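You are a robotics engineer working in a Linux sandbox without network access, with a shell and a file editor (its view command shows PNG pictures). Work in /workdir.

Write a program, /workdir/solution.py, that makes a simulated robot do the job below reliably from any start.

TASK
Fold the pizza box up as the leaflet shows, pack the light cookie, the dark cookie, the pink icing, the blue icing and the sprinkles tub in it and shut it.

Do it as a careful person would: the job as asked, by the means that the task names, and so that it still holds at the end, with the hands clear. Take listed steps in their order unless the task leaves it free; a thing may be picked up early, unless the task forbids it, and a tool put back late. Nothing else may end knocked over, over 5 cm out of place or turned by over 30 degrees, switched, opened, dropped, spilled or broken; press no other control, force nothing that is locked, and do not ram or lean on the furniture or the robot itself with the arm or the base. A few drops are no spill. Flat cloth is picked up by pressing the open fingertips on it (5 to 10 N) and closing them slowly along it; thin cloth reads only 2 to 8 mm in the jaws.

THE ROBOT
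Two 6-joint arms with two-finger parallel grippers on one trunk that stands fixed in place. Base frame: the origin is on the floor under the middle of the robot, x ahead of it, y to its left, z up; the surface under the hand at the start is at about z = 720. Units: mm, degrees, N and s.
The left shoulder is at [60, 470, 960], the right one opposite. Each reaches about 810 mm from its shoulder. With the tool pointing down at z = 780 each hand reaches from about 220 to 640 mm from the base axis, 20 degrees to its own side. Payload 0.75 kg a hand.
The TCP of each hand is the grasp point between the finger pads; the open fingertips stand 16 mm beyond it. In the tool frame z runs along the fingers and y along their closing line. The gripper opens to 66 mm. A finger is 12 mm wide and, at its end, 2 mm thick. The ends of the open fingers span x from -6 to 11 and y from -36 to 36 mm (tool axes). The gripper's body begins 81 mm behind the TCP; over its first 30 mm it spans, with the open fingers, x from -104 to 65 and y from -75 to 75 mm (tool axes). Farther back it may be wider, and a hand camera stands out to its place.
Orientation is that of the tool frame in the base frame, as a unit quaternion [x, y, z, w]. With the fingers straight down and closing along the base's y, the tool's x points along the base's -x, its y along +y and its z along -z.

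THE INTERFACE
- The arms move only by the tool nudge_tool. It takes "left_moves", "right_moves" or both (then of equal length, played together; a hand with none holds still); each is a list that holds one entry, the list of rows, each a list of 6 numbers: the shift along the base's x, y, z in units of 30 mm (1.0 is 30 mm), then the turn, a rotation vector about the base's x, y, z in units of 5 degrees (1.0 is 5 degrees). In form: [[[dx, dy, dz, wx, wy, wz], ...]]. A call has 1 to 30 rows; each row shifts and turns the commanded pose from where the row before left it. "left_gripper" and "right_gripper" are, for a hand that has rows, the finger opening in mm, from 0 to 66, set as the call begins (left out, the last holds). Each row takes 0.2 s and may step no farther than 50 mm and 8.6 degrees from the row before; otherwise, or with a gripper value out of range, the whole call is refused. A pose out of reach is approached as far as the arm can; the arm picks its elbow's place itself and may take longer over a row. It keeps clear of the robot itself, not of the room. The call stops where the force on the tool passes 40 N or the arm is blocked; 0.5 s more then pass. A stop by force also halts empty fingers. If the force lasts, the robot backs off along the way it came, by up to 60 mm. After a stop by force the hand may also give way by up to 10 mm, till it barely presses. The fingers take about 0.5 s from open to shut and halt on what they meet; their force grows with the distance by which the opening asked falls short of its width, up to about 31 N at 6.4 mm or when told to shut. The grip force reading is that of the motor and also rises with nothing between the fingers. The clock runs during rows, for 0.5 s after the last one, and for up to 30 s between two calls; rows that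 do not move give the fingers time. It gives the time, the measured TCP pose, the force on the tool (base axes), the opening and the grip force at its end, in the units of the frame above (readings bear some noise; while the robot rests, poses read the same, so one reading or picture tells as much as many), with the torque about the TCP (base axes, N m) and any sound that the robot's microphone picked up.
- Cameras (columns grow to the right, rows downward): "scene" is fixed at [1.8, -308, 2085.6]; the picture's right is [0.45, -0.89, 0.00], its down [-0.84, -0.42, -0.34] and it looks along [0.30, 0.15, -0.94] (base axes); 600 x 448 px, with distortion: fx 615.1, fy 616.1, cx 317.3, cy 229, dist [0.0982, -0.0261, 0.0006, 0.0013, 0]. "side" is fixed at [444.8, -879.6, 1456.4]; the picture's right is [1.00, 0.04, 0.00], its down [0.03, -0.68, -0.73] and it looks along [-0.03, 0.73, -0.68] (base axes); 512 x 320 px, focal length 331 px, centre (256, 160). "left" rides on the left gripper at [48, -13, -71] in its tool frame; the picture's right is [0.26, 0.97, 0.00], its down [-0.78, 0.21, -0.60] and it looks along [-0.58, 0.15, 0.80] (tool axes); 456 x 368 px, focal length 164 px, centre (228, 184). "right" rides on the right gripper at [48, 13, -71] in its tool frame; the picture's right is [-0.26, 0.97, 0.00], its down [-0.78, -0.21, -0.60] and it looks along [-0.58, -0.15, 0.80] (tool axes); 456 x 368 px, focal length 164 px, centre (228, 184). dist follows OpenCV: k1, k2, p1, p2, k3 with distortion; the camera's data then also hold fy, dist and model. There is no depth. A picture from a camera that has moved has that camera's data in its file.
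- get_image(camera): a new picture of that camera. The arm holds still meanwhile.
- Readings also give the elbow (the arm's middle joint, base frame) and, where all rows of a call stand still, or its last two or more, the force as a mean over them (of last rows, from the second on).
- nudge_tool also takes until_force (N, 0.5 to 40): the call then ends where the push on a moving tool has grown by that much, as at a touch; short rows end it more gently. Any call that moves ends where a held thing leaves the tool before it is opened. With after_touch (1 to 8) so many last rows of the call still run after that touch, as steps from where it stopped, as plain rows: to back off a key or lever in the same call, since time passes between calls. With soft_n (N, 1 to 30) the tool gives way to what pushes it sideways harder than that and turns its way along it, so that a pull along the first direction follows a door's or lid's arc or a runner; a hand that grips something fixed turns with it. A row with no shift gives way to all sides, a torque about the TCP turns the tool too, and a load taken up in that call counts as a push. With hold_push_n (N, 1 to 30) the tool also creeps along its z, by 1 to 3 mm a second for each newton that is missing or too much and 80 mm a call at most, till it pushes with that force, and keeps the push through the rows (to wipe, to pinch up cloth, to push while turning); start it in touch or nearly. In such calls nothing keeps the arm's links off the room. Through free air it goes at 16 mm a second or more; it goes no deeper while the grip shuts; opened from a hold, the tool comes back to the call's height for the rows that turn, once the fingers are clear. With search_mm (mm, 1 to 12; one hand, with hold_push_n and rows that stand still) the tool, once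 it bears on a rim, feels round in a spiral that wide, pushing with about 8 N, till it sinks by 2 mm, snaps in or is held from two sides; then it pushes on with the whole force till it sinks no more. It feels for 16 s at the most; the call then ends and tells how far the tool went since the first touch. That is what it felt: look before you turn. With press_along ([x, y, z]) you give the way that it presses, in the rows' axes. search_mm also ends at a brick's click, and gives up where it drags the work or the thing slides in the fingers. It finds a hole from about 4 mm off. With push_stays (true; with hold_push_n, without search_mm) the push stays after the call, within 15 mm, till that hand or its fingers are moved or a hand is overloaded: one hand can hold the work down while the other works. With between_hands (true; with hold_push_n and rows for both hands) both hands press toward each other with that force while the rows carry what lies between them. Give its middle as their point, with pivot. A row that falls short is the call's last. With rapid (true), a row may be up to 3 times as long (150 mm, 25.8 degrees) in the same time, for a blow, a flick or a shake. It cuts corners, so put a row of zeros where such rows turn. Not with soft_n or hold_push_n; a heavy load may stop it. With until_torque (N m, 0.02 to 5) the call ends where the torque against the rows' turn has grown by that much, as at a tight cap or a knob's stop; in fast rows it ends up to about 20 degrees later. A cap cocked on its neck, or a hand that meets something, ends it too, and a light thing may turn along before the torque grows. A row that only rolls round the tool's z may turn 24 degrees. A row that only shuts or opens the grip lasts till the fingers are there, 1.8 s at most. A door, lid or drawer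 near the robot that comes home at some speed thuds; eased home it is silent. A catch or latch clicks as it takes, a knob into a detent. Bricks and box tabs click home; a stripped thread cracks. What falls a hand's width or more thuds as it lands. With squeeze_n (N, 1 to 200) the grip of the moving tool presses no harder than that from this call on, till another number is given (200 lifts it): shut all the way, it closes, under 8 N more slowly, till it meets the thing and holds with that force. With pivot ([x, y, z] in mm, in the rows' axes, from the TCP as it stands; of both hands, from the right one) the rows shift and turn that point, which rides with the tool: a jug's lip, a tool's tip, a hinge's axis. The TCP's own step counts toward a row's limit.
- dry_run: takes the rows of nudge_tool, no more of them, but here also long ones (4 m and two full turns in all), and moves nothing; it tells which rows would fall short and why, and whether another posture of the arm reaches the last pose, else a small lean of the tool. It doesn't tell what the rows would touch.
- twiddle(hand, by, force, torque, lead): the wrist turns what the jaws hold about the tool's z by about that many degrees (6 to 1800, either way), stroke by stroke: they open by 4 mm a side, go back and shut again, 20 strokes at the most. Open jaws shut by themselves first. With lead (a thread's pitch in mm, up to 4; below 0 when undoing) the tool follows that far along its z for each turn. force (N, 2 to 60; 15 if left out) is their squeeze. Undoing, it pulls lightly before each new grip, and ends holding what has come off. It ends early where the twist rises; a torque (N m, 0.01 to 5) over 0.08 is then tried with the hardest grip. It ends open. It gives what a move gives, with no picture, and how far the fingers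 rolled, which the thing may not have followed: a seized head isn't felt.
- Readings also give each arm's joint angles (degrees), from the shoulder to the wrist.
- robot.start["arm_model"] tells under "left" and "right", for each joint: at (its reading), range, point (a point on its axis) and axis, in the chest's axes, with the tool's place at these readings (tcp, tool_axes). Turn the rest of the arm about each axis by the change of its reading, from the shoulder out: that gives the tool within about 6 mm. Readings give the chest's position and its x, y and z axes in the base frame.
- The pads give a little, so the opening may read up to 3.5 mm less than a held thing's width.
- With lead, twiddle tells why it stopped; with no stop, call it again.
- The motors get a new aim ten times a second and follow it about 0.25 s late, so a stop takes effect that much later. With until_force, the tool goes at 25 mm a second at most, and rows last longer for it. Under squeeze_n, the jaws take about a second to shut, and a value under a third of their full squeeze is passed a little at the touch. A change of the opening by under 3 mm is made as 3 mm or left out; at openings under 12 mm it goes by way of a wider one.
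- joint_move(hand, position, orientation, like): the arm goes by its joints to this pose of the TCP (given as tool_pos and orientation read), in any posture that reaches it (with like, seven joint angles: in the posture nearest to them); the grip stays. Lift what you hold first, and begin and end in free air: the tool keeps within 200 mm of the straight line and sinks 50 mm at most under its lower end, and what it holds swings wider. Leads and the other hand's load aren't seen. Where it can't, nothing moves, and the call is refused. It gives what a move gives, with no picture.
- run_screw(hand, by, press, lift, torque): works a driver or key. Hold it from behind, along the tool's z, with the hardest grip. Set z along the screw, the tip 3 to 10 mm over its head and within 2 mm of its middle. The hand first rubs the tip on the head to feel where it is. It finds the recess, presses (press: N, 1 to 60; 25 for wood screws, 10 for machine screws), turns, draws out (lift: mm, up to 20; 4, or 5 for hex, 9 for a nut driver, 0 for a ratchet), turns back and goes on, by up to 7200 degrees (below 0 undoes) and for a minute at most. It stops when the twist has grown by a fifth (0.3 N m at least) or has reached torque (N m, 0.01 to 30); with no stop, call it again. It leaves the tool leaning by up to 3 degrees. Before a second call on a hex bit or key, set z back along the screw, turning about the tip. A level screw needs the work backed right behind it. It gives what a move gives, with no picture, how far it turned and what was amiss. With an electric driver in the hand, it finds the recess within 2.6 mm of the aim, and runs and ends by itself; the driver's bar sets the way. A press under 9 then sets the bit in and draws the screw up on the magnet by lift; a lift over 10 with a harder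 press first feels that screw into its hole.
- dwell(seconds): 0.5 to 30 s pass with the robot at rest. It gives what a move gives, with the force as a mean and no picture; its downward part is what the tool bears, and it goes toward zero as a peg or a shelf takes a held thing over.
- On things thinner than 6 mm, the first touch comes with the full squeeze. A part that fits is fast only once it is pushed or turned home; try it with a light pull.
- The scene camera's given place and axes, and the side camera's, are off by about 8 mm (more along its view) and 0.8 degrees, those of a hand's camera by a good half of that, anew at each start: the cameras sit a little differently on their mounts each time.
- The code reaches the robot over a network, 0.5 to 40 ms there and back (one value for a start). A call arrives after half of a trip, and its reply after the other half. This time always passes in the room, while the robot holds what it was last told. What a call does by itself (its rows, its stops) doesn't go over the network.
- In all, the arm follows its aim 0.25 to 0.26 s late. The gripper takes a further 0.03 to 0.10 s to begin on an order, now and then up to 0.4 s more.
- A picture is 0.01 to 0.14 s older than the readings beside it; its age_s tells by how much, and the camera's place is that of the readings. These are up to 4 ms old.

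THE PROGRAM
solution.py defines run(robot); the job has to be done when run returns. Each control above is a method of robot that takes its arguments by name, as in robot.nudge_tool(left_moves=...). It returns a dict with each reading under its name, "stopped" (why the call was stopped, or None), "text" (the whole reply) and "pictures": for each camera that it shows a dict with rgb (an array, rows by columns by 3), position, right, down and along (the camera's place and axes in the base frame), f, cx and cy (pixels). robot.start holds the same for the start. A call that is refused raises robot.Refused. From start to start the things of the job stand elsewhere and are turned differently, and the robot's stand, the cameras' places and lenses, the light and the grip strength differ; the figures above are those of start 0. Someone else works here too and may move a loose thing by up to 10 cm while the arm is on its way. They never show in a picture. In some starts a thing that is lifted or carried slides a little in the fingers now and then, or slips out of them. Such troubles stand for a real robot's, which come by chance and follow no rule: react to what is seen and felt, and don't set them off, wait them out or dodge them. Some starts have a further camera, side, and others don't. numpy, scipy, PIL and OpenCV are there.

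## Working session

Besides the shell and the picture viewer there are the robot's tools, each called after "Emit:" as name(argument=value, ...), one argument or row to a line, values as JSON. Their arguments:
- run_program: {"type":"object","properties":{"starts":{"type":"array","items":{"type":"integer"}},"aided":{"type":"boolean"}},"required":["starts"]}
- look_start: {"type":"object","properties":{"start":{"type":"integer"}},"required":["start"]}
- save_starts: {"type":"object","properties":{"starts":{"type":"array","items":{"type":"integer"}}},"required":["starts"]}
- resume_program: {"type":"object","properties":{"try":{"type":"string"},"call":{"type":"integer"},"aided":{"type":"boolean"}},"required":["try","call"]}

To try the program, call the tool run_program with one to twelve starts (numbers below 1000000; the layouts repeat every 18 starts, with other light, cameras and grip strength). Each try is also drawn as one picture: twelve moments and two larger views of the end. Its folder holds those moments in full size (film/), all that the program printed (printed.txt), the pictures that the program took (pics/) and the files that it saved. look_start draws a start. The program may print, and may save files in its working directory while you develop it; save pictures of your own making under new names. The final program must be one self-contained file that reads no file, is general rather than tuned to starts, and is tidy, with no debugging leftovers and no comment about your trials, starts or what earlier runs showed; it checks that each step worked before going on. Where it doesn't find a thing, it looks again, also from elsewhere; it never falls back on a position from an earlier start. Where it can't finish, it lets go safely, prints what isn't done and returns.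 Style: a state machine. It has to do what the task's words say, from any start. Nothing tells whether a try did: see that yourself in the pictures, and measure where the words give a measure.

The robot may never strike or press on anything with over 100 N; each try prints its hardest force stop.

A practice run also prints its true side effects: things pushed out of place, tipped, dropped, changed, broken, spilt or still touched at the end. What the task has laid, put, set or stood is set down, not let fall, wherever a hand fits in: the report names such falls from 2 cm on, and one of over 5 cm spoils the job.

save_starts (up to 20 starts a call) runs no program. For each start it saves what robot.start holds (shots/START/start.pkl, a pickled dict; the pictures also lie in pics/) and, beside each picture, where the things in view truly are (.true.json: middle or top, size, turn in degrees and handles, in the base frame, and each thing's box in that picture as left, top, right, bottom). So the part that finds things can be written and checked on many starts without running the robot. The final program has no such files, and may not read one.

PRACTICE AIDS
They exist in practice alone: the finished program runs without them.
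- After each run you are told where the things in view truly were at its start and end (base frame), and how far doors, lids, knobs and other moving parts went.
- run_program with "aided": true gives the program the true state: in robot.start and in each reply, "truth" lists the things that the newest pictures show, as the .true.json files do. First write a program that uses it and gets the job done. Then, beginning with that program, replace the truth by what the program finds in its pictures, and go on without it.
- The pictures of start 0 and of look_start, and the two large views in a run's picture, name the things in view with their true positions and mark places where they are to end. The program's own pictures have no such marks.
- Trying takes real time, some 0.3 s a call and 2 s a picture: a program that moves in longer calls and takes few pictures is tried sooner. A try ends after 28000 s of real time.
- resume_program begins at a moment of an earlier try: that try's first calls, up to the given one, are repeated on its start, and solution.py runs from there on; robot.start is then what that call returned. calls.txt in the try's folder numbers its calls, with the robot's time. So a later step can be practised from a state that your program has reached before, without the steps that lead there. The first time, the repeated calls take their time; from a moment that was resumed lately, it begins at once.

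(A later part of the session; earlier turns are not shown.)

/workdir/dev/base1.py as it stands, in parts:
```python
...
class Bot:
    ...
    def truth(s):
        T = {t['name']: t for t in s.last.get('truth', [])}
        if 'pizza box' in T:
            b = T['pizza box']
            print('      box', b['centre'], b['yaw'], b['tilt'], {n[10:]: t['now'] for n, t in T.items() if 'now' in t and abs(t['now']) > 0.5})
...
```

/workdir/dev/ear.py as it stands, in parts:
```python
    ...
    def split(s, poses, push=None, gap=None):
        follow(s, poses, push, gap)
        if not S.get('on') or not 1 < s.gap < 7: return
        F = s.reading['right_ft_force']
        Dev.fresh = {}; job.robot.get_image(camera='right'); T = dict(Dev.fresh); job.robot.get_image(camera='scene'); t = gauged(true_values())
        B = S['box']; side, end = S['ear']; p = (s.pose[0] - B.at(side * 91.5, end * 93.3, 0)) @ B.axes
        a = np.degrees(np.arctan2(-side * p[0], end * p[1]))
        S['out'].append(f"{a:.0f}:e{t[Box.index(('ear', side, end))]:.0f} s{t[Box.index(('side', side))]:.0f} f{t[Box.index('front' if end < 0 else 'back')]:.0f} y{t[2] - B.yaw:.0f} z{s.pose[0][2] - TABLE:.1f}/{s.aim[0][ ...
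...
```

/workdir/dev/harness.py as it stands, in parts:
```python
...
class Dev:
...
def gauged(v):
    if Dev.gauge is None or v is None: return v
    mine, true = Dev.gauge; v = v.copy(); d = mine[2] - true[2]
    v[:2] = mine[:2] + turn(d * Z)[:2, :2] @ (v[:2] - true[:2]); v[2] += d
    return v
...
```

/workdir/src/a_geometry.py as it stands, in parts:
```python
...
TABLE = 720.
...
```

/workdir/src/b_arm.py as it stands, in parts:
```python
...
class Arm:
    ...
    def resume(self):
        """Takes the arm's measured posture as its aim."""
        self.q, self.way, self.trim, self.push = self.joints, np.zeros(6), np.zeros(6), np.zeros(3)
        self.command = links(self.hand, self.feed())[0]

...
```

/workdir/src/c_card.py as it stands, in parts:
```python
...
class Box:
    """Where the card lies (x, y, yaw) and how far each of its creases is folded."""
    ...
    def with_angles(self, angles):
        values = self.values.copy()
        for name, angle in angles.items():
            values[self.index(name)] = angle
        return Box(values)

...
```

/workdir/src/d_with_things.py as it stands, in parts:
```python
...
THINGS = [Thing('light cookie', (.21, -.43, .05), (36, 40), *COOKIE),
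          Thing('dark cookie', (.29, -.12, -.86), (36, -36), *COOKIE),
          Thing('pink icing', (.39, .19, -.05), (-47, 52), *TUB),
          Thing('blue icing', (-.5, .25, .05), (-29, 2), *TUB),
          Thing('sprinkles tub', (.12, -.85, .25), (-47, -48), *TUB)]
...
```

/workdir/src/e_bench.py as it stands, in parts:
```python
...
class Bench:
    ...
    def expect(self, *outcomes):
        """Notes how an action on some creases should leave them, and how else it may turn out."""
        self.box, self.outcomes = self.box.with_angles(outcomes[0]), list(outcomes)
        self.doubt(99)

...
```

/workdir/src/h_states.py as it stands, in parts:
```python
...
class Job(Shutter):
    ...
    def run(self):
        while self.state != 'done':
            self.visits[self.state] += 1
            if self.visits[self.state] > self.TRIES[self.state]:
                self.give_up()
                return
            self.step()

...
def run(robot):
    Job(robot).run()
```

View /workdir/tmp/mont.png

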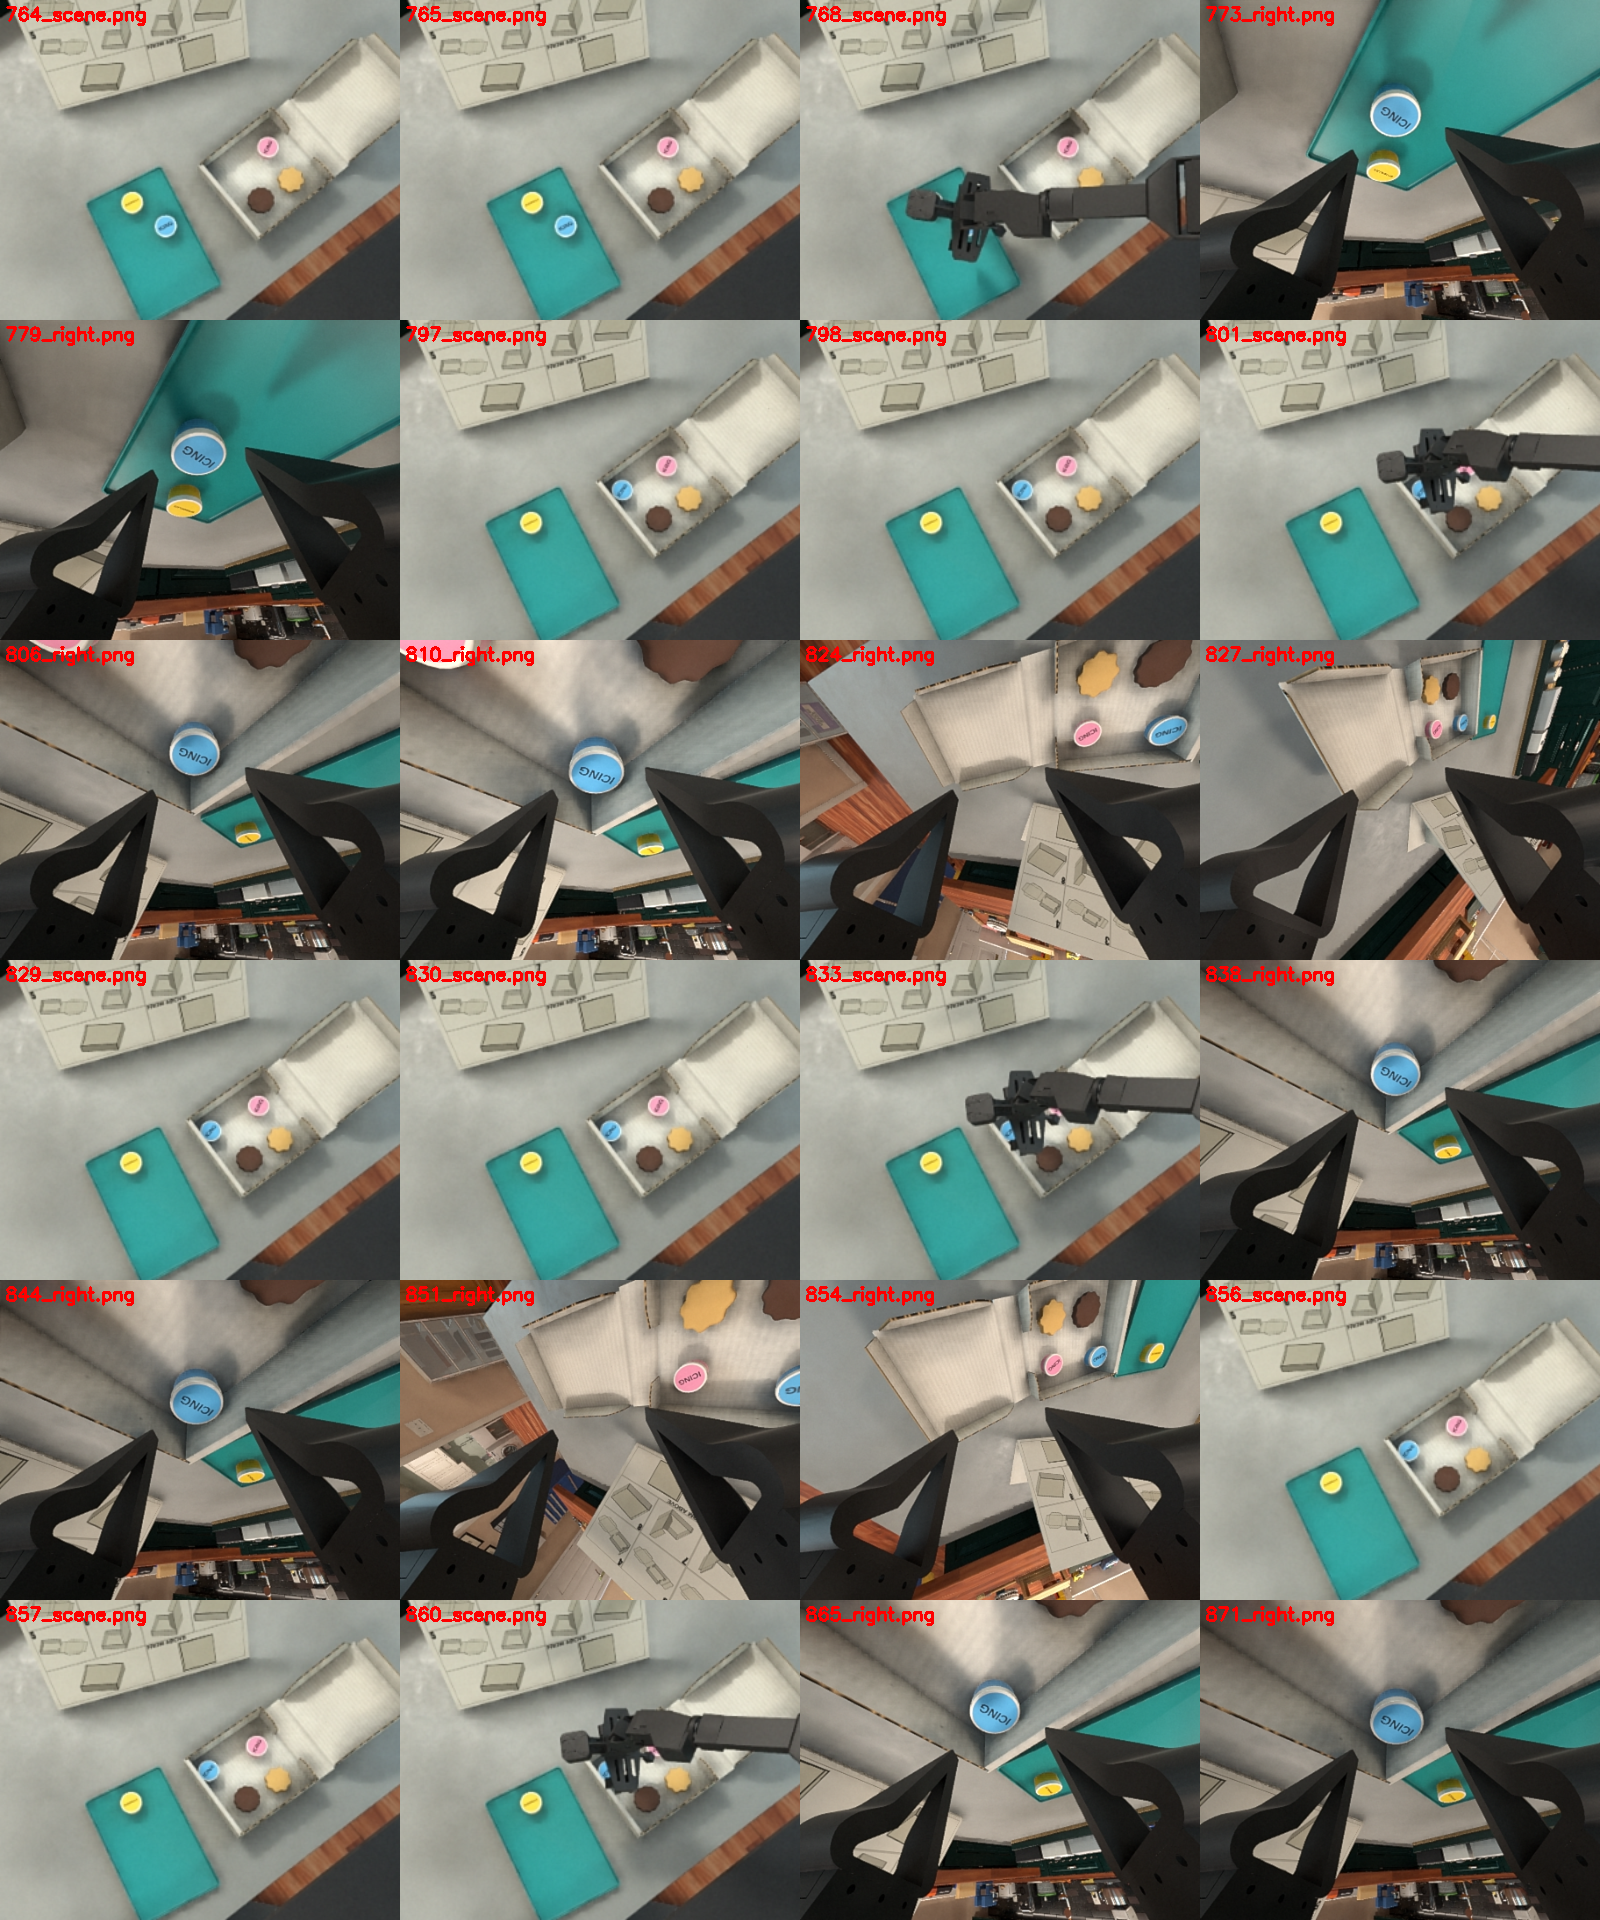

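```bash
cd /workdir; cat dev/mk.sh; ls dev; cat dev/o8.py; cat dev/harness.py 2>/dev/null | head -150
```

```text
#!/bin/bash
cd /workdir; o=${1:-opts}; cat src/*.py dev/$o.py dev/harness.py $(ls dev/${o}_after.py 2>/dev/null) > solution.py; python3 -c "import runpy;runpy.run_path('solution.py');print('loads')"
arm0.py
base0.py
base1.py
base2.py
c.sh
cam0.py
dbg.py
e1.py
e2.py
e3.py
e4.py
e5.py
e6.py
e7.py
e8.py
e9.py
ear.py
earv.py
earv.sh
f1.py
fit0.py
harness.py
kin0.py
l.sh
last.sh
lock.py
mk.sh
mont.py
o1.py
o2.py
o3.py
o4.py
o4_after.py
o5.py
o6.py
o7.py
o8.py
opts.py
p.sh
peek.py
pk.py
prim0.py
probe.py
s.sh
sd.sh
sum.sh
sv.py
v.sh
x1.py
x2.py
z.py


USE_TRUTH, EXTRA, STOP_AT = False, False, "back_wall"
FROM = ('122_start220', 448)
LOUD = 'move_box tip_over raise_front roll_front lock_front seat_tabs level_ridge'.split()
PEEK = ('right', 'front', 'ridge', 'inner')
VERBOSE = {'lock_front': PEEK, 'roll_front': PEEK}
def MAIN(job):
    for a in (job.left, job.right): a.resume()
    job.box = job.box.placed(*(job.box.values[:3] + (4, -5, 1)))
    job.unsure = []; job.expect(*SPRUNG)
    job.TRIES['front_wall'] = 5; job.goes[job.lock_front,] = 1
    job.run()


# ======================================================================== DEV HARNESS
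import pickle, glob, time, os, sys
np.set_printoptions(suppress=True, precision=1, linewidth=220)
TNAME = {'front': 'front wall', 'ridge': 'wall top', 'inner': 'inner wall', 'back': 'back wall', 'lid': 'lid', 'flap': 'lid flap'}
for _s, _w in ((NEAR, 'right'), (FAR, 'left')):
    TNAME['side', _s] = _w + ' side'; TNAME['wing', _s] = _w + ' lid wing'
    TNAME['ear', _s, FRONT] = _w + ' front ear'; TNAME['ear', _s, BACK] = _w + ' back ear'
def short(n): return n[:2] if isinstance(n, str) else n[0][0] + 'NF'[n[1] < 0] + ('' if len(n) < 3 else 'bf'[n[2] < 0])
import builtins
def print(*a, file=None, **k):
    if file is not None: return builtins.print(*a, file=file, **k)
    with open('log.txt', 'a') as fh: builtins.print(*a, file=fh, **k)
class Dev:
    truth, fresh, views, gauge, clock, calls, items = {}, {}, [], None, 0., 0, {}
def true_values():
    T = Dev.fresh
    if 'pizza box' not in T: return None
    m = {'right side': (91.5, 0), 'left side': (-91.5, 0), 'front wall': (0, -96.5), 'back wall': (0, 96.5)}
    pa = [(0, 0)] + [v for k, v in m.items() if 'pizza box ' + k in T]
    pb = [T['pizza box']['centre'][:2]] + [T['pizza box ' + k]['pivot'][:2] for k in m if 'pizza box ' + k in T]
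    pa, pb = np.array(pa, float), np.array(pb); H = (pa - pa.mean(0)).T @ (pb - pb.mean(0))
    yaw = np.degrees(np.arctan2(H[0, 1] - H[1, 0], H[0, 0] + H[1, 1])) % 360 if len(pa) > 2 else T['pizza box']['yaw'] % 360
    c = pb.mean(0) - turn(yaw * Z)[:2, :2] @ pa.mean(0)
    return np.r_[c, yaw, [Dev.truth.get('pizza box ' + TNAME[n], {}).get('now', 0.) for n in BLANK.names[1:]]]
def gauged(v):
    if Dev.gauge is None or v is None: return v
    mine, true = Dev.gauge; v = v.copy(); d = mine[2] - true[2]
    v[:2] = mine[:2] + turn(d * Z)[:2, :2] @ (v[:2] - true[:2]); v[2] += d
    return v
def pack_pic(p): return {**p, 'rgb': cv2.imencode('.png', np.ascontiguousarray(p['rgb']))[1]}
def record(job, kind, expected, names, views):
    t = gauged(true_values())
    with open('looks.pkl', 'ab') as f:
        pickle.dump(dict(kind=kind, state=job.state, clock=Dev.clock, calls=Dev.calls, expected=expected, names=names, truth=t, raw=true_values(),
                         seen=list(Dev.fresh), things=dict(Dev.fresh), got=job.box.values.copy(), rig=job.rig.values.copy(), nominal=job.rig.nominal, views=views), f)
    return t
Dev.verbose = None
def peek(what, hand):
    if what is True: return ''
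    cam, *names = what; Dev.fresh = {}; Dev.job.robot.get_image(camera=cam or hand); t = gauged(true_values())
    return ' '.join(f'{short(n)}={Dev.truth["pizza box " + TNAME[n]]["now"]:.0f}' + '?' * ('pizza box ' + TNAME[n] not in Dev.fresh) for n in names) + ('' if t is None else f' d{(t[:3] - Dev.job.box.values[:3]).round().astype(int)} t{Dev.fresh["pizza box"].get("tilt")} z{Dev.fresh["pizza box"]["centre"][2]}')
def say(*a): print(f'{Dev.clock:.0f}s#{Dev.calls}', *a)
def patch(cls, name):
    def deco(g):
        f = getattr(cls, name); setattr(cls, name, lambda s, *a, **k: g(f, s, *a, **k))
    return deco
@patch(Bench, 'view')
def _(f, s, camera):
    v = f(s, camera); Dev.views.append((camera, pack_pic(Dev.picture), v.joints)); return v
@patch(Bench, 'look')
def _(f, s, *a, **k):
    expected, names, Dev.views, Dev.fresh = s.box.values.copy(), list(s.unsure), [], {}
    out = f(s, *a, **k); t = record(s, 'look', expected, names, Dev.views)
    if t is None:
        print('   saw', (s.box.values[:3] - expected[:3]), *[f'{short(n)}={s.box[n]:.0f}' for n in names]); return out
    e = s.box.values - t
    bad = [n for n in BLANK.names[1:] if n in names or abs(e[Box.index(n)]) > 4]
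    print('   moved', (t[:3] - expected[:3]).round().astype(int), 'err', e[:3], *[f'{short(n)}={t[Box.index(n)]:.0f}({e[Box.index(n)]:+.0f})' for n in bad])
    if USE_TRUTH:
        v = s.box.values.copy(); v[3:] = t[3:]
        if abs(e[:2]).max() > 6 or abs(e[2]) > 2: v[:3] = t[:3]
        s.box = Box(v)
    return out
@patch(Bench, 'approach')
def _(f, s, arm, pose, gap):
    expected, Dev.views, Dev.fresh = s.box.values.copy(), [], {}
    try: return f(s, arm, pose, gap)
    finally:
        if EXTRA and not Dev.views: s.view(arm.hand); s.view('scene')
        if Dev.views: record(s, 'approach', expected, [], Dev.views)
@patch(Job, 'survey')
def _(f, s):
    Dev.views, Dev.fresh = [], {}; out = f(s); t = true_values()
    record(s, 'survey', s.box.values.copy(), [], Dev.views)
    if t is not None: Dev.gauge = s.box.values[:3].copy(), t[:3]
    say('survey', s.box.values[:3], None if t is None else s.box.values[:3] - t[:3], 'longer', round(s.right.longer, 1)); return out
for _n in LOUD:
    @patch(Job, _n)
    def _(f, s, *a, _n=_n, **k):
        say(_n, *[x.name if isinstance(x, Thing) else x.hand if isinstance(x, Arm) else x for x in a if isinstance(x, (Thing, Arm)) or np.size(x) < 4]); old = Dev.verbose; Dev.verbose = VERBOSE.get(_n, old)
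        try: return f(s, *a, **k)
        finally: Dev.verbose = old
def true_place(thing):
    t = Dev.truth.get(thing.name)
    if t is None or Dev.gauge is None: return None
    return np.r_[gauged(np.r_[t['centre'][:2], 0.])[:2], t['centre'][2]]
@patch(Job, 'find_things')
def _(f, s):
    Dev.views, Dev.fresh = [], {}
    try: f(s)
    finally: record(s, 'things', s.box.values.copy(), [], Dev.views)
    out = []
    for th in THINGS:
        p = true_place(th); q = s.places[th]
        out.append(th.name[:2] + ('' if not s.packed(th) else str(((q - s.box.middle) @ s.box.axes)[:2].round().astype(int)))
                   + ('' if p is None else f'e{(q - p + th.height / 2 * Z).round().astype(int)}' + (f"T{Dev.truth[th.name].get('tilt')}" if Dev.truth[th.name].get('tilt') else '')))
    print('   things', *out)
@patch(Job, 'take_thing')
def _(f, s, arm, thing, R):
    try: floor = f(s, arm, thing, R)
    finally:
        p = true_place(thing)
        print('   took tilt', round(np.degrees(np.arccos(-R[2, 2]))), 'gap', arm.gap, 'off', None if p is None else ((arm.pose[0] - p) @ R)[:2].round(1), 'z', round(arm.pose[0][2] - TABLE, 1))
    return floor
def snapshot(job):
    d = {k: v for k, v in job.__dict__.items() if k not in ('robot', 'left', 'right', 'rig', 'box', 'places', 'taken_at', 'goes', 'misses', 'lifted')}
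    d['named'] = {t.name: p for t, p in job.places.items()}, job.lifted and job.lifted.name
    arms = {a.hand: {k: v for k, v in a.__dict__.items() if k not in ('robot', 'fault', 'reading')} for a in (job.left, job.right)}
    return dict(job=d, arms=arms, rig=(job.rig.values, job.rig.nominal), box=job.box.values, dev=(Dev.truth, Dev.gauge, Dev.calls),
                key=(Dev.clock, Dev.last['left_tool_pos'], Dev.last['right_tool_pos']))
def restore(job, r):
    for fn in sorted(glob.glob('/workdir/runs/*/state.pkl'))[::-1]:
        with open(fn, 'rb') as f:
            while True:
                try: S = pickle.load(f)
                except Exception: break
                if not isinstance(S, dict) or 'key' not in S: break
                c, l, rr = S['key']
                FORCE = globals().get('FROM')
                if (FORCE[0] in fn and S['dev'][2] == FORCE[1]) if FORCE else abs(c - r['clock']) < .25 and np.allclose(l, r['left_tool_pos'], atol=1) and np.allclose(rr, r['right_tool_pos'], atol=1):
                    job.__dict__.update(S['job']); job.rig.values[:], job.rig.nominal = S['rig']; job.box = Box(S['box'])
                    job.visits = Counter(); N = {t.name: t for t in THINGS}; pl, li = S['job'].get('named', ({}, None))
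                    job.places, job.lifted = {N[n]: p for n, p in pl.items()}, N.get(li); job.fallen = bool(job.fallen)
                    for a in (job.left, job.right): a.__dict__.update(S['arms'][a.hand])
                    Dev.truth, Dev.gauge, Dev.calls = S['dev']; print('restored', fn.split('/')[-2], c, job.state); return
    print('NOT restored'); raise SystemExit
@patch(Job, 'step')
def _(f, s):
    with open('state.pkl', 'ab') as fh: pickle.dump(snapshot(s), fh)
    with open('steps.txt', 'a') as fh: print(Dev.calls, Dev.clock, s.state, file=fh)
    if s.state == STOP_AT:
        if s.stale: s.look()
        s.state = 'done'; return
    f(s)
def run(robot):
    Dev.last, Dev.clock = robot.start, robot.start['clock']
    for n in ('nudge_tool', 'joint_move', 'dwell', 'get_image'):
        def g(_f=getattr(robot, n), _n=n, **k):
            r = _f(**k); Dev.calls += 1; Dev.clock = r.get('clock', Dev.clock)
            if 'left_tool_pos' in r: Dev.last = r
            if _n == 'get_image':
                Dev.picture = r['pictures'][k['camera']]; T = {t['name']: t for t in r.get('truth') or []}; Dev.fresh.update(T); Dev.truth.update(T)
            if Dev.verbose and _n == 'nudge_tool':
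                for a in (Dev.job.left, Dev.job.right):
                    if a.hand + '_moves' in k:
                        p = a.pose_at(np.delete(r[a.hand + '_joint angles'], 2) * JOINT_SIGN[a.hand])[0]; B = Dev.job.box
                        say(a.hand[0], ((p - B.middle) @ B.axes).round().astype(int), 'e', ((p - a.aim[0]) @ B.axes).round().astype(int), 'F', (r[a.hand + '_ft_force'] @ B.axes).round().astype(int),
                            'g', k.get(a.hand + '_gripper', ''), r[a.hand + '_finger_gap'], r[a.hand + '_finger_force'], peek(Dev.verbose, a.hand))
```

```bash
cd /workdir; sed -n 150,200p dev/harness.py; cat dev/o6.py dev/o7.py | head -60; cat > dev/o9.py <<'E'


USE_TRUTH, EXTRA, STOP_AT = False, False, "sides"
LOUD = 'pack'.split()
VERBOSE = {}
E
dev/mk.sh o9
```

```text
                            'g', k.get(a.hand + '_gripper', ''), r[a.hand + '_finger_gap'], r[a.hand + '_finger_force'], peek(Dev.verbose, a.hand))
            if r.get('stopped'): say('STOP', str(r['stopped'])[15:90]); print(Dev.calls, r['text'], file=open('stops.txt', 'a'))
            for l in r['text'].split('\n'):
                if l.startswith('heard'): say(l[:70])
            return r
        setattr(robot, n, g)
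    job = Dev.job = Job(robot)
    if robot.start['clock'] > .5: restore(job, robot.start)
    t0 = time.process_time()
    try: MAIN(job)
    finally: say('end', job.state, 'cpu', round(time.process_time() - t0))


USE_TRUTH, EXTRA, STOP_AT = False, False, None
FROM = ('111_start206', 884)
LOUD = 'move_box fold_flap shut_lid press_lid lift_lid'.split()
PEEK = ('scene', 'back', 'lid', 'flap')
VERBOSE = {'shut_lid': PEEK, 'lift_lid': PEEK}
def MAIN(job):
    for a in (job.left, job.right): a.resume()
    job.expect(SHUT, UNTUCKED, UPRIGHT, AJAR); job.shuttings = 1
    job.goes[job.fold_flap,] = 1
    job.run()


USE_TRUTH, EXTRA, STOP_AT = False, False, None
FROM = ('111_start206', 884)
LOUD = 'move_box fold_flap shut_lid press_lid lift_lid'.split()
PEEK = ('side', 'back', 'lid', 'flap', ('wing', 1), ('wing', -1), ('side', 1), ('side', -1))
VERBOSE = {}
def MAIN(job):
    self = job; left, right = job.left, job.right
    for a in (job.left, job.right): a.resume()
    job.box = Box(np.r_[373.7, -148.2, 179.2, job.box.values[3:]]).with_angles(UNTUCKED)
    job.lift_lid()
    job.box = job.box.placed(373.3, -149.3, 179.2).with_angles({'back': 49, 'lid': 51, 'flap': 54})
    back, lid = 49, 51
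    def pose(back, off=0, roll=0):
        closure = back + lid
        R = self.from_behind(np.interp(closure, (100, 135), (40, 48)))
        return self.on_lid(back, lid, np.interp(closure, (80, 105), (100, 14)), off) - 5.5 * R[:, 0], R
    swing = [pose(back, 70), pose(back, 20)] + [pose(b) for b in np.linspace(back, 90, 12)]
    print([round(right.margin(p)) for p in swing])
    _, (above, pin) = left.easiest(lambda *style: [self.from_front(y, z, *style) for y, z in ((-92, 95), (-92, 50))], grid((48, 54), (12, 25), FLIPS))
    self.approach(left, above, 0)
    left.line(pin, step=15)
    left.press(-10 * Z)
    self.approach(right, swing[0], 30)
    Dev.verbose = PEEK
    right.line(swing[1])
    for p in swing[2:]: right.line(p)
    right.hold(1)
    right.line(swing[-1])
    right.line(swing[0])
loads
```

Emit:
run_program(
  starts=[224,231],
  aided=true,
)

```text
start 224: the program crashed; ended at 0 s after 0 calls; force stops 0; side effects: none; picture: runs/128_start224/film.png
truly, at the start (base frame, mm): pizza box middle [401.0, -181.0, 721.0], turned 153.0 degrees; light cookie middle [287.0, 213.0, 732.0], turned -95.0 degrees; pizza box inside top [401.0, -183.0, 723.0], turned 153.0 degrees; dark cookie middle [292.0, 136.0, 732.0], turned -75.0 degrees; pink icing middle [373.0, 205.0, 735.0], turned -95.0 degrees; blue icing middle [376.0, 128.0, 735.0], turned -95.0 degrees; sprinkles tub middle [452.0, 159.0, 735.0], turned -95.0 degrees; pizza box right front ear middle [354.0, -20.0, 721.0], turned to -0.0 degrees (shut 90.0, open 0.0); pizza box right side middle [298.0, -129.0, 721.0], turned to 0.0 degrees (shut 90.0, open 0.0); pizza box front wall middle [456.0, -74.0, 721.0], turned to -0.0 degrees (shut 90.0, open 0.0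); pizza box wall top middle [469.0, -50.0, 721.0], turned to -0.0 degrees (shut 90.0, open 0.0); pizza box inner wall middle [481.0, -26.0, 721.0], turned to 0.0 degrees (shut 90.0, open 0.0); teal party tray middle [365.0, 167.0, 725.0], turned -95.0 degrees; pizza box right back ear middle [244.0, -236.0, 721.0], turned to 0.0 degrees (shut 90.0, open 0.0); pizza box back wall middle [347.0, -289.0, 721.0], turned to -0.0 degrees (shut 90.0, open 0.0); pizza box left front ear middle [560.0, -125.0, 721.0], turned to -0.0 degrees (shut 90.0, open 0.0)
truly, at the end (base frame, mm): pizza box middle [401.0, -181.0, 721.0], turned 153.0 degrees; light cookie middle [287.0, 213.0, 732.0], turned -95.0 degrees; pizza box inside top [401.0, -183.0, 723.0], turned 153.0 degrees; dark cookie middle [292.0, 136.0, 732.0], turned -75.0 degrees; pink icing middle [373.0, 205.0, 735.0], turned -95.0 degrees; blue icing middle [376.0, 128.0, 735.0], turned -95.0 degrees; sprinkles tub middle [452.0, 159.0, 735.0], turned -95.0 degrees; pizza box right front ear middle [354.0, -20.0, 721.0], turned to -0.0 degrees (shut 90.0, open 0.0); pizza box right side middle [298.0, -129.0, 721.0], turned to 0.0 degrees (shut 90.0, open 0.0); pizza box front wall middle [456.0, -74.0, 721.0], turned to -0.0 degrees (shut 90.0, open 0.0); pizza box wall top middle [469.0, -50.0, 721.0], turned to -0.0 degrees (shut 90.0, open 0.0); pizza box inner wall middle [481.0, -26.0, 721.0], turned to 0.0 degrees (shut 90.0, open 0.0); teal party tray middle [365.0, 167.0, 725.0], turned -95.0 degrees; pizza box right back ear middle [244.0, -236.0, 721.0], turned to 0.0 degrees (shut 90.0, open 0.0); pizza box back wall middle [347.0, -289.0, 721.0], turned to -0.0 degrees (shut 90.0, open 0.0);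 pizza box left front ear middle [560.0, -125.0, 721.0], turned to -0.0 degrees (shut 90.0, open 0.0)
truly, parts that move: pizza box right front ear turns from 90 (shut) to 0 (open) degrees: -0 at the start, -0 to -0 on the way, -0 at the end; pizza box right side turns from 90 (shut) to 0 (open) degrees: 0 at the start, 0 to 0 on the way, 0 at the end; pizza box front wall turns from 90 (shut) to 0 (open) degrees: -0 at the start, -0 to -0 on the way, -0 at the end; pizza box wall top turns from 90 (shut) to 0 (open) degrees: -0 at the start, -0 to -0 on the way, -0 at the end; pizza box inner wall turns from 90 (shut) to 0 (open) degrees: 0 at the start, 0 to 0 on the way, 0 at the end; pizza box right back ear turns from 90 (shut) to 0 (open) degrees: 0 at the start, 0 to 0 on the way, 0 at the end; pizza box back wall turns from 90 (shut) to 0 (open) degrees: -0 at the start, -0 to -0 on the way, -0 at the end; pizza box left front ear turns from 90 (shut) to 0 (open) degrees: -0 at the start, -0 to -0 on the way, -0 at the end
Traceback (most recent call last):
  File "solution.py", line 2172, in run
    try: MAIN(job)
         ^^^^
NameError: name 'MAIN' is not defined

start 231: the program crashed; ended at 0 s after 0 calls; force stops 0; side effects: none; picture: runs/128_start231/film.png
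truly, at the start (base frame, mm): pizza box middle [383.0, -336.0, 721.0], turned 171.0 degrees; light cookie middle [342.0, 52.0, 732.0], turned -100.0 degrees; pizza box inside top [382.0, -337.0, 723.0], turned 171.0 degrees; dark cookie middle [341.0, -25.0, 732.0], turned -80.0 degrees; pink icing middle [427.0, 37.0, 735.0], turned -100.0 degrees; blue icing middle [425.0, -39.0, 735.0], turned -100.0 degrees; sprinkles tub middle [503.0, -14.0, 735.0], turned -100.0 degrees; pizza box left side middle [497.0, -353.0, 721.0], turned to 0.0 degrees (shut 90.0, open 0.0); teal party tray middle [416.0, 1.0, 725.0], turned -100.0 degrees; pizza box left front ear middle [516.0, -233.0, 721.0], turned to -0.0 degrees (shut 90.0, open 0.0); pizza box front wall middle [401.0, -216.0, 721.0], turned to -0.0 degrees (shut 90.0, open 0.0); pizza box left back ear middle [478.0, -472.0, 721.0], turned to 0.0 degrees (shut 90.0, open 0.0); pizza box wall top middle [406.0, -189.0, 721.0], turned to -0.0 degrees (shut 90.0, open 0.0); pizza box back wall middle [364.0, -455.0, 721.0], turned to -0.0 degrees (shut 90.0, open 0.0); pizza box inner wall middle [410.0, -163.0, 721.0], turned to 0.0 degrees (shut 90.0, open 0.0); pizza box right side middle [268.0, -318.0, 721.0], turned to 0.0 degrees (shut 90.0, open 0.0)
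truly, at the end (base frame, mm): pizza box middle [383.0, -336.0, 721.0], turned 171.0 degrees; light cookie middle [342.0, 52.0, 732.0], turned -100.0 degrees; pizza box inside top [382.0, -337.0, 723.0], turned 171.0 degrees; dark cookie middle [341.0, -25.0, 732.0], turned -80.0 degrees; pink icing middle [427.0, 37.0, 735.0], turned -100.0 degrees; blue icing middle [425.0, -39.0, 735.0], turned -100.0 degrees; sprinkles tub middle [503.0, -14.0, 735.0], turned -100.0 degrees; pizza box left side middle [497.0, -353.0, 721.0], turned to 0.0 degrees (shut 90.0, open 0.0); teal party tray middle [416.0, 1.0, 725.0], turned -100.0 degrees; pizza box left front ear middle [516.0, -233.0, 721.0], turned to -0.0 degrees (shut 90.0, open 0.0); pizza box front wall middle [401.0, -216.0, 721.0], turned to -0.0 degrees (shut 90.0, open 0.0); pizza box left back ear middle [478.0, -472.0, 721.0], turned to 0.0 degrees (shut 90.0, open 0.0); pizza box wall top middle [406.0, -189.0, 721.0], turned to -0.0 degrees (shut 90.0, open 0.0); pizza box back wall middle [364.0, -455.0, 721.0], turned to -0.0 degrees (shut 90.0, open 0.0); pizza box inner wall middle [410.0, -163.0, 721.0], turned to 0.0 degrees (shut 90.0, open 0.0); pizza box right side middle [268.0, -318.0, 721.0], turned to 0.0 degrees (shut 90.0, open 0.0)
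truly, parts that move: pizza box left side turns from 90 (shut) to 0 (open) degrees: 0 at the start, 0 to 0 on the way, 0 at the end; pizza box left front ear turns from 90 (shut) to 0 (open) degrees: -0 at the start, -0 to -0 on the way, -0 at the end; pizza box front wall turns from 90 (shut) to 0 (open) degrees: -0 at the start, -0 to -0 on the way, -0 at the end; pizza box left back ear turns from 90 (shut) to 0 (open) degrees: 0 at the start, 0 to 0 on the way, 0 at the end; pizza box wall top turns from 90 (shut) to 0 (open) degrees: -0 at the start, -0 to -0 on the way, -0 at the end; pizza box back wall turns from 90 (shut) to 0 (open) degrees: -0 at the start, -0 to -0 on the way, -0 at the end; pizza box inner wall turns from 90 (shut) to 0 (open) degrees: 0 at the start, 0 to 0 on the way, 0 at the end; pizza box right side turns from 90 (shut) to 0 (open) degrees: 0 at the start, 0 to 0 on the way, 0 at the end
Traceback (most recent call last):
  File "solution.py", line 2172, in run
    try: MAIN(job)
         ^^^^
NameError: name 'MAIN' is not defined
```

```bash
cd /workdir; cat >> dev/o9.py <<'E'
def MAIN(job): job.run()
E
dev/mk.sh o9
```

```text
loads
```

Emit:
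run_program(
  starts=[224],
  aided=true,
)

```text
start 224: the program ran to its end; ended at 115 s after 84 calls; force stops 0; side effects: none; picture: runs/129_start224/film.png
truly, at the start (base frame, mm): pizza box middle [401.0, -181.0, 721.0], turned 153.0 degrees; light cookie middle [287.0, 213.0, 732.0], turned -95.0 degrees; pizza box inside top [401.0, -183.0, 723.0], turned 153.0 degrees; dark cookie middle [292.0, 136.0, 732.0], turned -75.0 degrees; pink icing middle [373.0, 205.0, 735.0], turned -95.0 degrees; blue icing middle [376.0, 128.0, 735.0], turned -95.0 degrees; sprinkles tub middle [452.0, 159.0, 735.0], turned -95.0 degrees; pizza box right front ear middle [354.0, -20.0, 721.0], turned to -0.0 degrees (shut 90.0, open 0.0); pizza box right side middle [298.0, -129.0, 721.0], turned to 0.0 degrees (shut 90.0, open 0.0); pizza box front wall middle [456.0, -74.0, 721.0], turned to -0.0 degrees (shut 90.0, open 0.0); pizza box wall top middle [469.0, -50.0, 721.0], turned to -0.0 degrees (shut 90.0, open 0.0); pizza box inner wall middle [481.0, -26.0, 721.0], turned to 0.0 degrees (shut 90.0, open 0.0); teal party tray middle [365.0, 167.0, 725.0], turned -95.0 degrees; pizza box right back ear middle [244.0, -236.0, 721.0], turned to 0.0 degrees (shut 90.0, open 0.0); pizza box back wall middle [347.0, -289.0, 721.0], turned to -0.0 degrees (shut 90.0, open 0.0); pizza box left front ear middle [560.0, -125.0, 721.0], turned to -0.0 degrees (shut 90.0, open 0.0)
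truly, at the end (base frame, mm): pizza box middle [404.0, -180.0, 721.0], turned 153.0 degrees; light cookie middle [287.0, 213.0, 732.0], turned -95.0 degrees; pizza box inside top [403.0, -181.0, 723.0], turned 153.0 degrees; dark cookie middle [292.0, 136.0, 732.0], turned -75.0 degrees; pink icing middle [373.0, 205.0, 735.0], turned -95.0 degrees; blue icing middle [376.0, 128.0, 735.0], turned -95.0 degrees; sprinkles tub middle [452.0, 159.0, 735.0], turned -95.0 degrees; teal party tray middle [365.0, 167.0, 725.0], turned -95.0 degrees; pizza box left lid wing middle [390.0, -441.0, 722.0], turned to 0.0 degrees (shut 90.0, open 0.0); pizza box lid flap middle [247.0, -489.0, 721.0], turned to -0.0 degrees (shut 90.0, open 0.0); pizza box lid middle [297.0, -390.0, 722.0], turned to -0.0 degrees (shut 90.0, open 0.0); lighting board middle [535.0, 665.0, 767.0], turned -180.0 degrees; pizza box left back ear middle [453.0, -339.0, 722.0], turned to 0.0 degrees (shut 90.0, open 0.0)
truly, parts that move: pizza box right front ear turns from 90 (shut) to 0 (open) degrees: -0 at the start, -0 to -0 on the way, -0 at the end; pizza box right side turns from 90 (shut) to 0 (open) degrees: 0 at the start, 0 to 0 on the way, 0 at the end; pizza box front wall turns from 90 (shut) to 0 (open) degrees: -0 at the start, -0 to -0 on the way, 0 at the end; pizza box wall top turns from 90 (shut) to 0 (open) degrees: -0 at the start, -0 to -0 on the way, -0 at the end; pizza box inner wall turns from 90 (shut) to 0 (open) degrees: 0 at the start, 0 to 0 on the way, 0 at the end; pizza box right back ear turns from 90 (shut) to 0 (open) degrees: 0 at the start, 0 to 0 on the way, 0 at the end; pizza box back wall turns from 90 (shut) to 0 (open) degrees: -0 at the start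, -0 to -0 on the way, 0 at the end; pizza box left front ear turns from 90 (shut) to 0 (open) degrees: -0 at the start, -0 to -0 on the way, 0 at the end
```

```bash
cd /workdir; cat runs/129_start224/log.txt runs/129_start224/steps.txt; grep -n "LOCKED\|SPRUNG" src/f_folding.py | head -4; cat > dev/o10.py <<'E'


USE_TRUTH, EXTRA, STOP_AT = False, False, "lid"
FROM = ('129_start224', 84)
LOUD = 'pack take_thing'.split()
VERBOSE = {'take_thing': ('scene',)}
def peek_things():
    return ' '.join(f"{t.name[:2]}{np.round(Dev.truth[t.name]['centre'], 1)}T{Dev.truth[t.name].get('tilt')}" for t in THINGS[:2] if t.name in Dev.truth)
def MAIN(job):
    global peek
    def peek(what, hand):
        Dev.job.robot.get_image(camera=hand); return peek_things()
    for a in (job.left, job.right): a.resume()
    v = job.box.values.copy(); v[3:] = 89
    v[:3] = gauged(np.r_[359., -44, 184, v[3:]])[:3]
    job.box = Box(v).with_angles({'ridge': 83, 'inner': 96, 'back': 19, 'lid': -2, 'flap': 66, ('wing', 1): 85, ('wing', -1): 85})
    job.unsure = []; job.expect({'flap': 66})
    job.state = 'packing'; job.TRIES['packing'] = 7
    job.places = {t: np.r_[gauged(np.r_[p, 0.])[:2], TABLE + 4] for t, p in zip(THINGS, ((287, 213), (292, 136), (373, 205), (376, 128), (452, 159)))}
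    job.lifted, job.fallen = THINGS[0], True
    job.run()
E
dev/mk.sh o10
```

```text
114s#82 survey [ 401.5 -179.8  153.5] [0.3 1.6 0.5] longer 2.7
   moved [3 1 0] err [0.  0.2 0.1]
115s#84 end done cpu 27
0 0.0 survey
82 113.5 sides
6:LOCKED = {'front': 90, 'ridge': 84, 'inner': 96, ('ear', NEAR, FRONT): 90, ('ear', FAR, FRONT): 90}
7:SPRUNG = [{'front': 52, 'ridge': 45, 'inner': 65, ('ear', NEAR, FRONT): 88, ('ear', FAR, FRONT): 88},
316:        self.expect(*SPRUNG)
338:        self.expect(LOCKED, *SPRUNG)
loads
```

Emit:
resume_program(
  try="127_start224",
  call=672,
  aided=true,
)

```text
start 224: the program ran to its end; ended at 1160 s after 0 calls; force stops 0; side effects: none; picture: runs/130_start224/film.png
truly, at the start (base frame, mm): pizza box middle [401.0, -181.0, 721.0], turned 153.0 degrees; light cookie middle [287.0, 213.0, 732.0], turned -95.0 degrees; pizza box inside top [401.0, -183.0, 723.0], turned 153.0 degrees; dark cookie middle [292.0, 136.0, 732.0], turned -75.0 degrees; pink icing middle [373.0, 205.0, 735.0], turned -95.0 degrees; blue icing middle [376.0, 128.0, 735.0], turned -95.0 degrees; sprinkles tub middle [452.0, 159.0, 735.0], turned -95.0 degrees; pizza box right front ear middle [354.0, -20.0, 721.0], turned to -0.0 degrees (shut 90.0, open 0.0); pizza box right side middle [298.0, -129.0, 721.0], turned to 0.0 degrees (shut 90.0, open 0.0); pizza box front wall middle [456.0, -74.0, 721.0], turned to -0.0 degrees (shut 90.0, open 0.0); pizza box wall top middle [469.0, -50.0, 721.0], turned to -0.0 degrees (shut 90.0, open 0.0); pizza box inner wall middle [481.0, -26.0, 721.0], turned to 0.0 degrees (shut 90.0, open 0.0); teal party tray middle [365.0, 167.0, 725.0], turned -95.0 degrees; pizza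 box right back ear middle [244.0, -236.0, 721.0], turned to 0.0 degrees (shut 90.0, open 0.0); pizza box back wall middle [347.0, -289.0, 721.0], turned to -0.0 degrees (shut 90.0, open 0.0); pizza box left front ear middle [560.0, -125.0, 721.0], turned to -0.0 degrees (shut 90.0, open 0.0)
truly, at the end (base frame, mm): pizza box middle [368.0, -43.0, 721.0], turned -177.0 degrees; light cookie middle [301.0, 173.0, 743.0], turned -79.0 degrees; pizza box inside top [368.0, -45.0, 723.0], turned -177.0 degrees; dark cookie middle [292.0, 135.0, 732.0], turned -75.0 degrees; pink icing middle [373.0, 204.0, 735.0], turned -95.0 degrees; blue icing middle [377.0, 128.0, 735.0], turned -95.0 degrees; sprinkles tub middle [453.0, 159.0, 735.0], turned -95.0 degrees; teal party tray middle [365.0, 167.0, 725.0], turned -95.0 degrees; pizza box lid flap middle [385.0, -361.0, 812.0], turned to 67.8 degrees (shut 90.0, open 0.0); pizza box wall top middle [363.0, 50.0, 770.0], turned to 82.3 degrees (shut 90.0, open 0.0); pizza box front wall middle [363.0, 53.0, 746.0], turned to 89.5 degrees (shut 90.0, open 0.0); pizza box inner wall middle [363.0, 46.0, 747.0], turned to 96.8 degrees (shut 90.0, open 0.0); pizza box left front ear middle [425.0, 53.0, 746.0], turned to 89.6 degrees (shut 90.0, open 0.0); pizza box right front ear middle [301.0, 46.0, 746.0], turned to 89.6 degrees (shut 90.0, open 0.0); lighting board middle [535.0, 665.0, 767.0], turned -180.0 degrees
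truly, parts that move: pizza box right front ear turns from 90 (shut) to 0 (open) degrees: -0 at the start, -24 to 151.7 on the way, 89.6 at the end; pizza box right side turns from 90 (shut) to 0 (open) degrees: 0 at the start, 0 to 146.3 on the way, 89.7 at the end; pizza box front wall turns from 90 (shut) to 0 (open) degrees: -0 at the start, -3.5 to 90.6 on the way, 89.5 at the end; pizza box wall top turns from 90 (shut) to 0 (open) degrees: -0 at the start, -0 to 98 on the way, 82.3 at the end; pizza box inner wall turns from 90 (shut) to 0 (open) degrees: 0 at the start, 0 to 108.5 on the way, 96.8 at the end; pizza box right back ear turns from 90 (shut) to 0 (open) degrees: 0 at the start, -24.4 to 151.2 on the way, 89.8 at the end; pizza box back wall turns from 90 (shut) to 0 (open) degrees: -0 at the start, -2.2 to 50.2 on the way, 19 at the end; pizza box left front ear turns from 90 (shut) to 0 (open) degrees: -0 at the start, -21.3 to 152.4 on the way, 89.6 at the end
```

```bash
cd /workdir; ls runs/130_start224; cat runs/130_start224/log.txt runs/130_start224/printed.txt; ls runs | tail -5; ls runs/129_start224
```

```text
calls.txt
film
film.png
log.txt
printed.txt
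solution.py
NOT restored
127_start233
128_start224
128_start231
129_start224
130_start224
calls.txt
film
film.png
log.txt
looks.pkl
pics
printed.txt
solution.py
state.pkl
steps.txt
```

```bash
cd /workdir; sed -i "s/('129_start224', 84)/('129_start224', 82)/" dev/o10.py; dev/mk.sh o10
```

```text
loads
```

Emit:
resume_program(
  try="127_start224",
  call=672,
  aided=true,
)

```text
start 224: the program ran to its end; ended at 1303 s after 195 calls; force stops 0; side effects: kit cookie1 broken; picture: runs/131_start224/film.png
truly, at the start (base frame, mm): pizza box middle [401.0, -181.0, 721.0], turned 153.0 degrees; light cookie middle [287.0, 213.0, 732.0], turned -95.0 degrees; pizza box inside top [401.0, -183.0, 723.0], turned 153.0 degrees; dark cookie middle [292.0, 136.0, 732.0], turned -75.0 degrees; pink icing middle [373.0, 205.0, 735.0], turned -95.0 degrees; blue icing middle [376.0, 128.0, 735.0], turned -95.0 degrees; sprinkles tub middle [452.0, 159.0, 735.0], turned -95.0 degrees; pizza box right front ear middle [354.0, -20.0, 721.0], turned to -0.0 degrees (shut 90.0, open 0.0); pizza box right side middle [298.0, -129.0, 721.0], turned to 0.0 degrees (shut 90.0, open 0.0); pizza box front wall middle [456.0, -74.0, 721.0], turned to -0.0 degrees (shut 90.0, open 0.0); pizza box wall top middle [469.0, -50.0, 721.0], turned to -0.0 degrees (shut 90.0, open 0.0); pizza box inner wall middle [481.0, -26.0, 721.0], turned to 0.0 degrees (shut 90.0, open 0.0); teal party tray middle [365.0, 167.0, 725.0], turned -95.0 degrees; pizza box right back ear middle [244.0, -236.0, 721.0], turned to 0.0 degrees (shut 90.0, open 0.0); pizza box back wall middle [347.0, -289.0, 721.0], turned to -0.0 degrees (shut 90.0, open 0.0); pizza box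 left front ear middle [560.0, -125.0, 721.0], turned to -0.0 degrees (shut 90.0, open 0.0)
truly, at the end (base frame, mm): pizza box middle [368.0, -43.0, 721.0], turned -177.0 degrees; light cookie middle [269.0, 178.0, 732.0], turned -72.0 degrees; pizza box inside top [368.0, -45.0, 723.0], turned -177.0 degrees; dark cookie middle [-10450.0, 15600.0, -59992.0], turned -66.0 degrees; pink icing middle [373.0, 203.0, 735.0], turned -95.0 degrees; blue icing middle [376.0, 127.0, 735.0], turned -95.0 degrees; sprinkles tub middle [452.0, 158.0, 735.0], turned -95.0 degrees; teal party tray middle [364.0, 166.0, 725.0], turned -95.0 degrees; pizza box lid flap middle [385.0, -361.0, 812.0], turned to 67.8 degrees (shut 90.0, open 0.0); pizza box wall top middle [363.0, 50.0, 770.0], turned to 82.3 degrees (shut 90.0, open 0.0); pizza box front wall middle [363.0, 53.0, 746.0], turned to 89.5 degrees (shut 90.0, open 0.0); pizza box inner wall middle [363.0, 46.0, 747.0], turned to 96.8 degrees (shut 90.0, open 0.0); lighting board middle [535.0, 665.0, 767.0], turned -180.0 degrees
truly, parts that move: pizza box right front ear turns from 90 (shut) to 0 (open) degrees: -0 at the start, -0 to -0 on the way, -0 at the end; pizza box right side turns from 90 (shut) to 0 (open) degrees: 0 at the start, 0 to 89.7 on the way, 89.7 at the end; pizza box front wall turns from 90 (shut) to 0 (open) degrees: -0 at the start, -0 to 89.5 on the way, 89.5 at the end; pizza box wall top turns from 90 (shut) to 0 (open) degrees: -0 at the start, -0 to 82.3 on the way, 82.3 at the end; pizza box inner wall turns from 90 (shut) to 0 (open) degrees: 0 at the start, 0 to 96.8 on the way, 96.8 at the end; pizza box right back ear turns from 90 (shut) to 0 (open) degrees: 0 at the start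, 0 to 89.8 on the way, 89.8 at the end; pizza box back wall turns from 90 (shut) to 0 (open) degrees: -0 at the start, -0 to 19 on the way, 19 at the end; pizza box left front ear turns from 90 (shut) to 0 (open) degrees: -0 at the start, -0 to -0 on the way, -0 at the end
```

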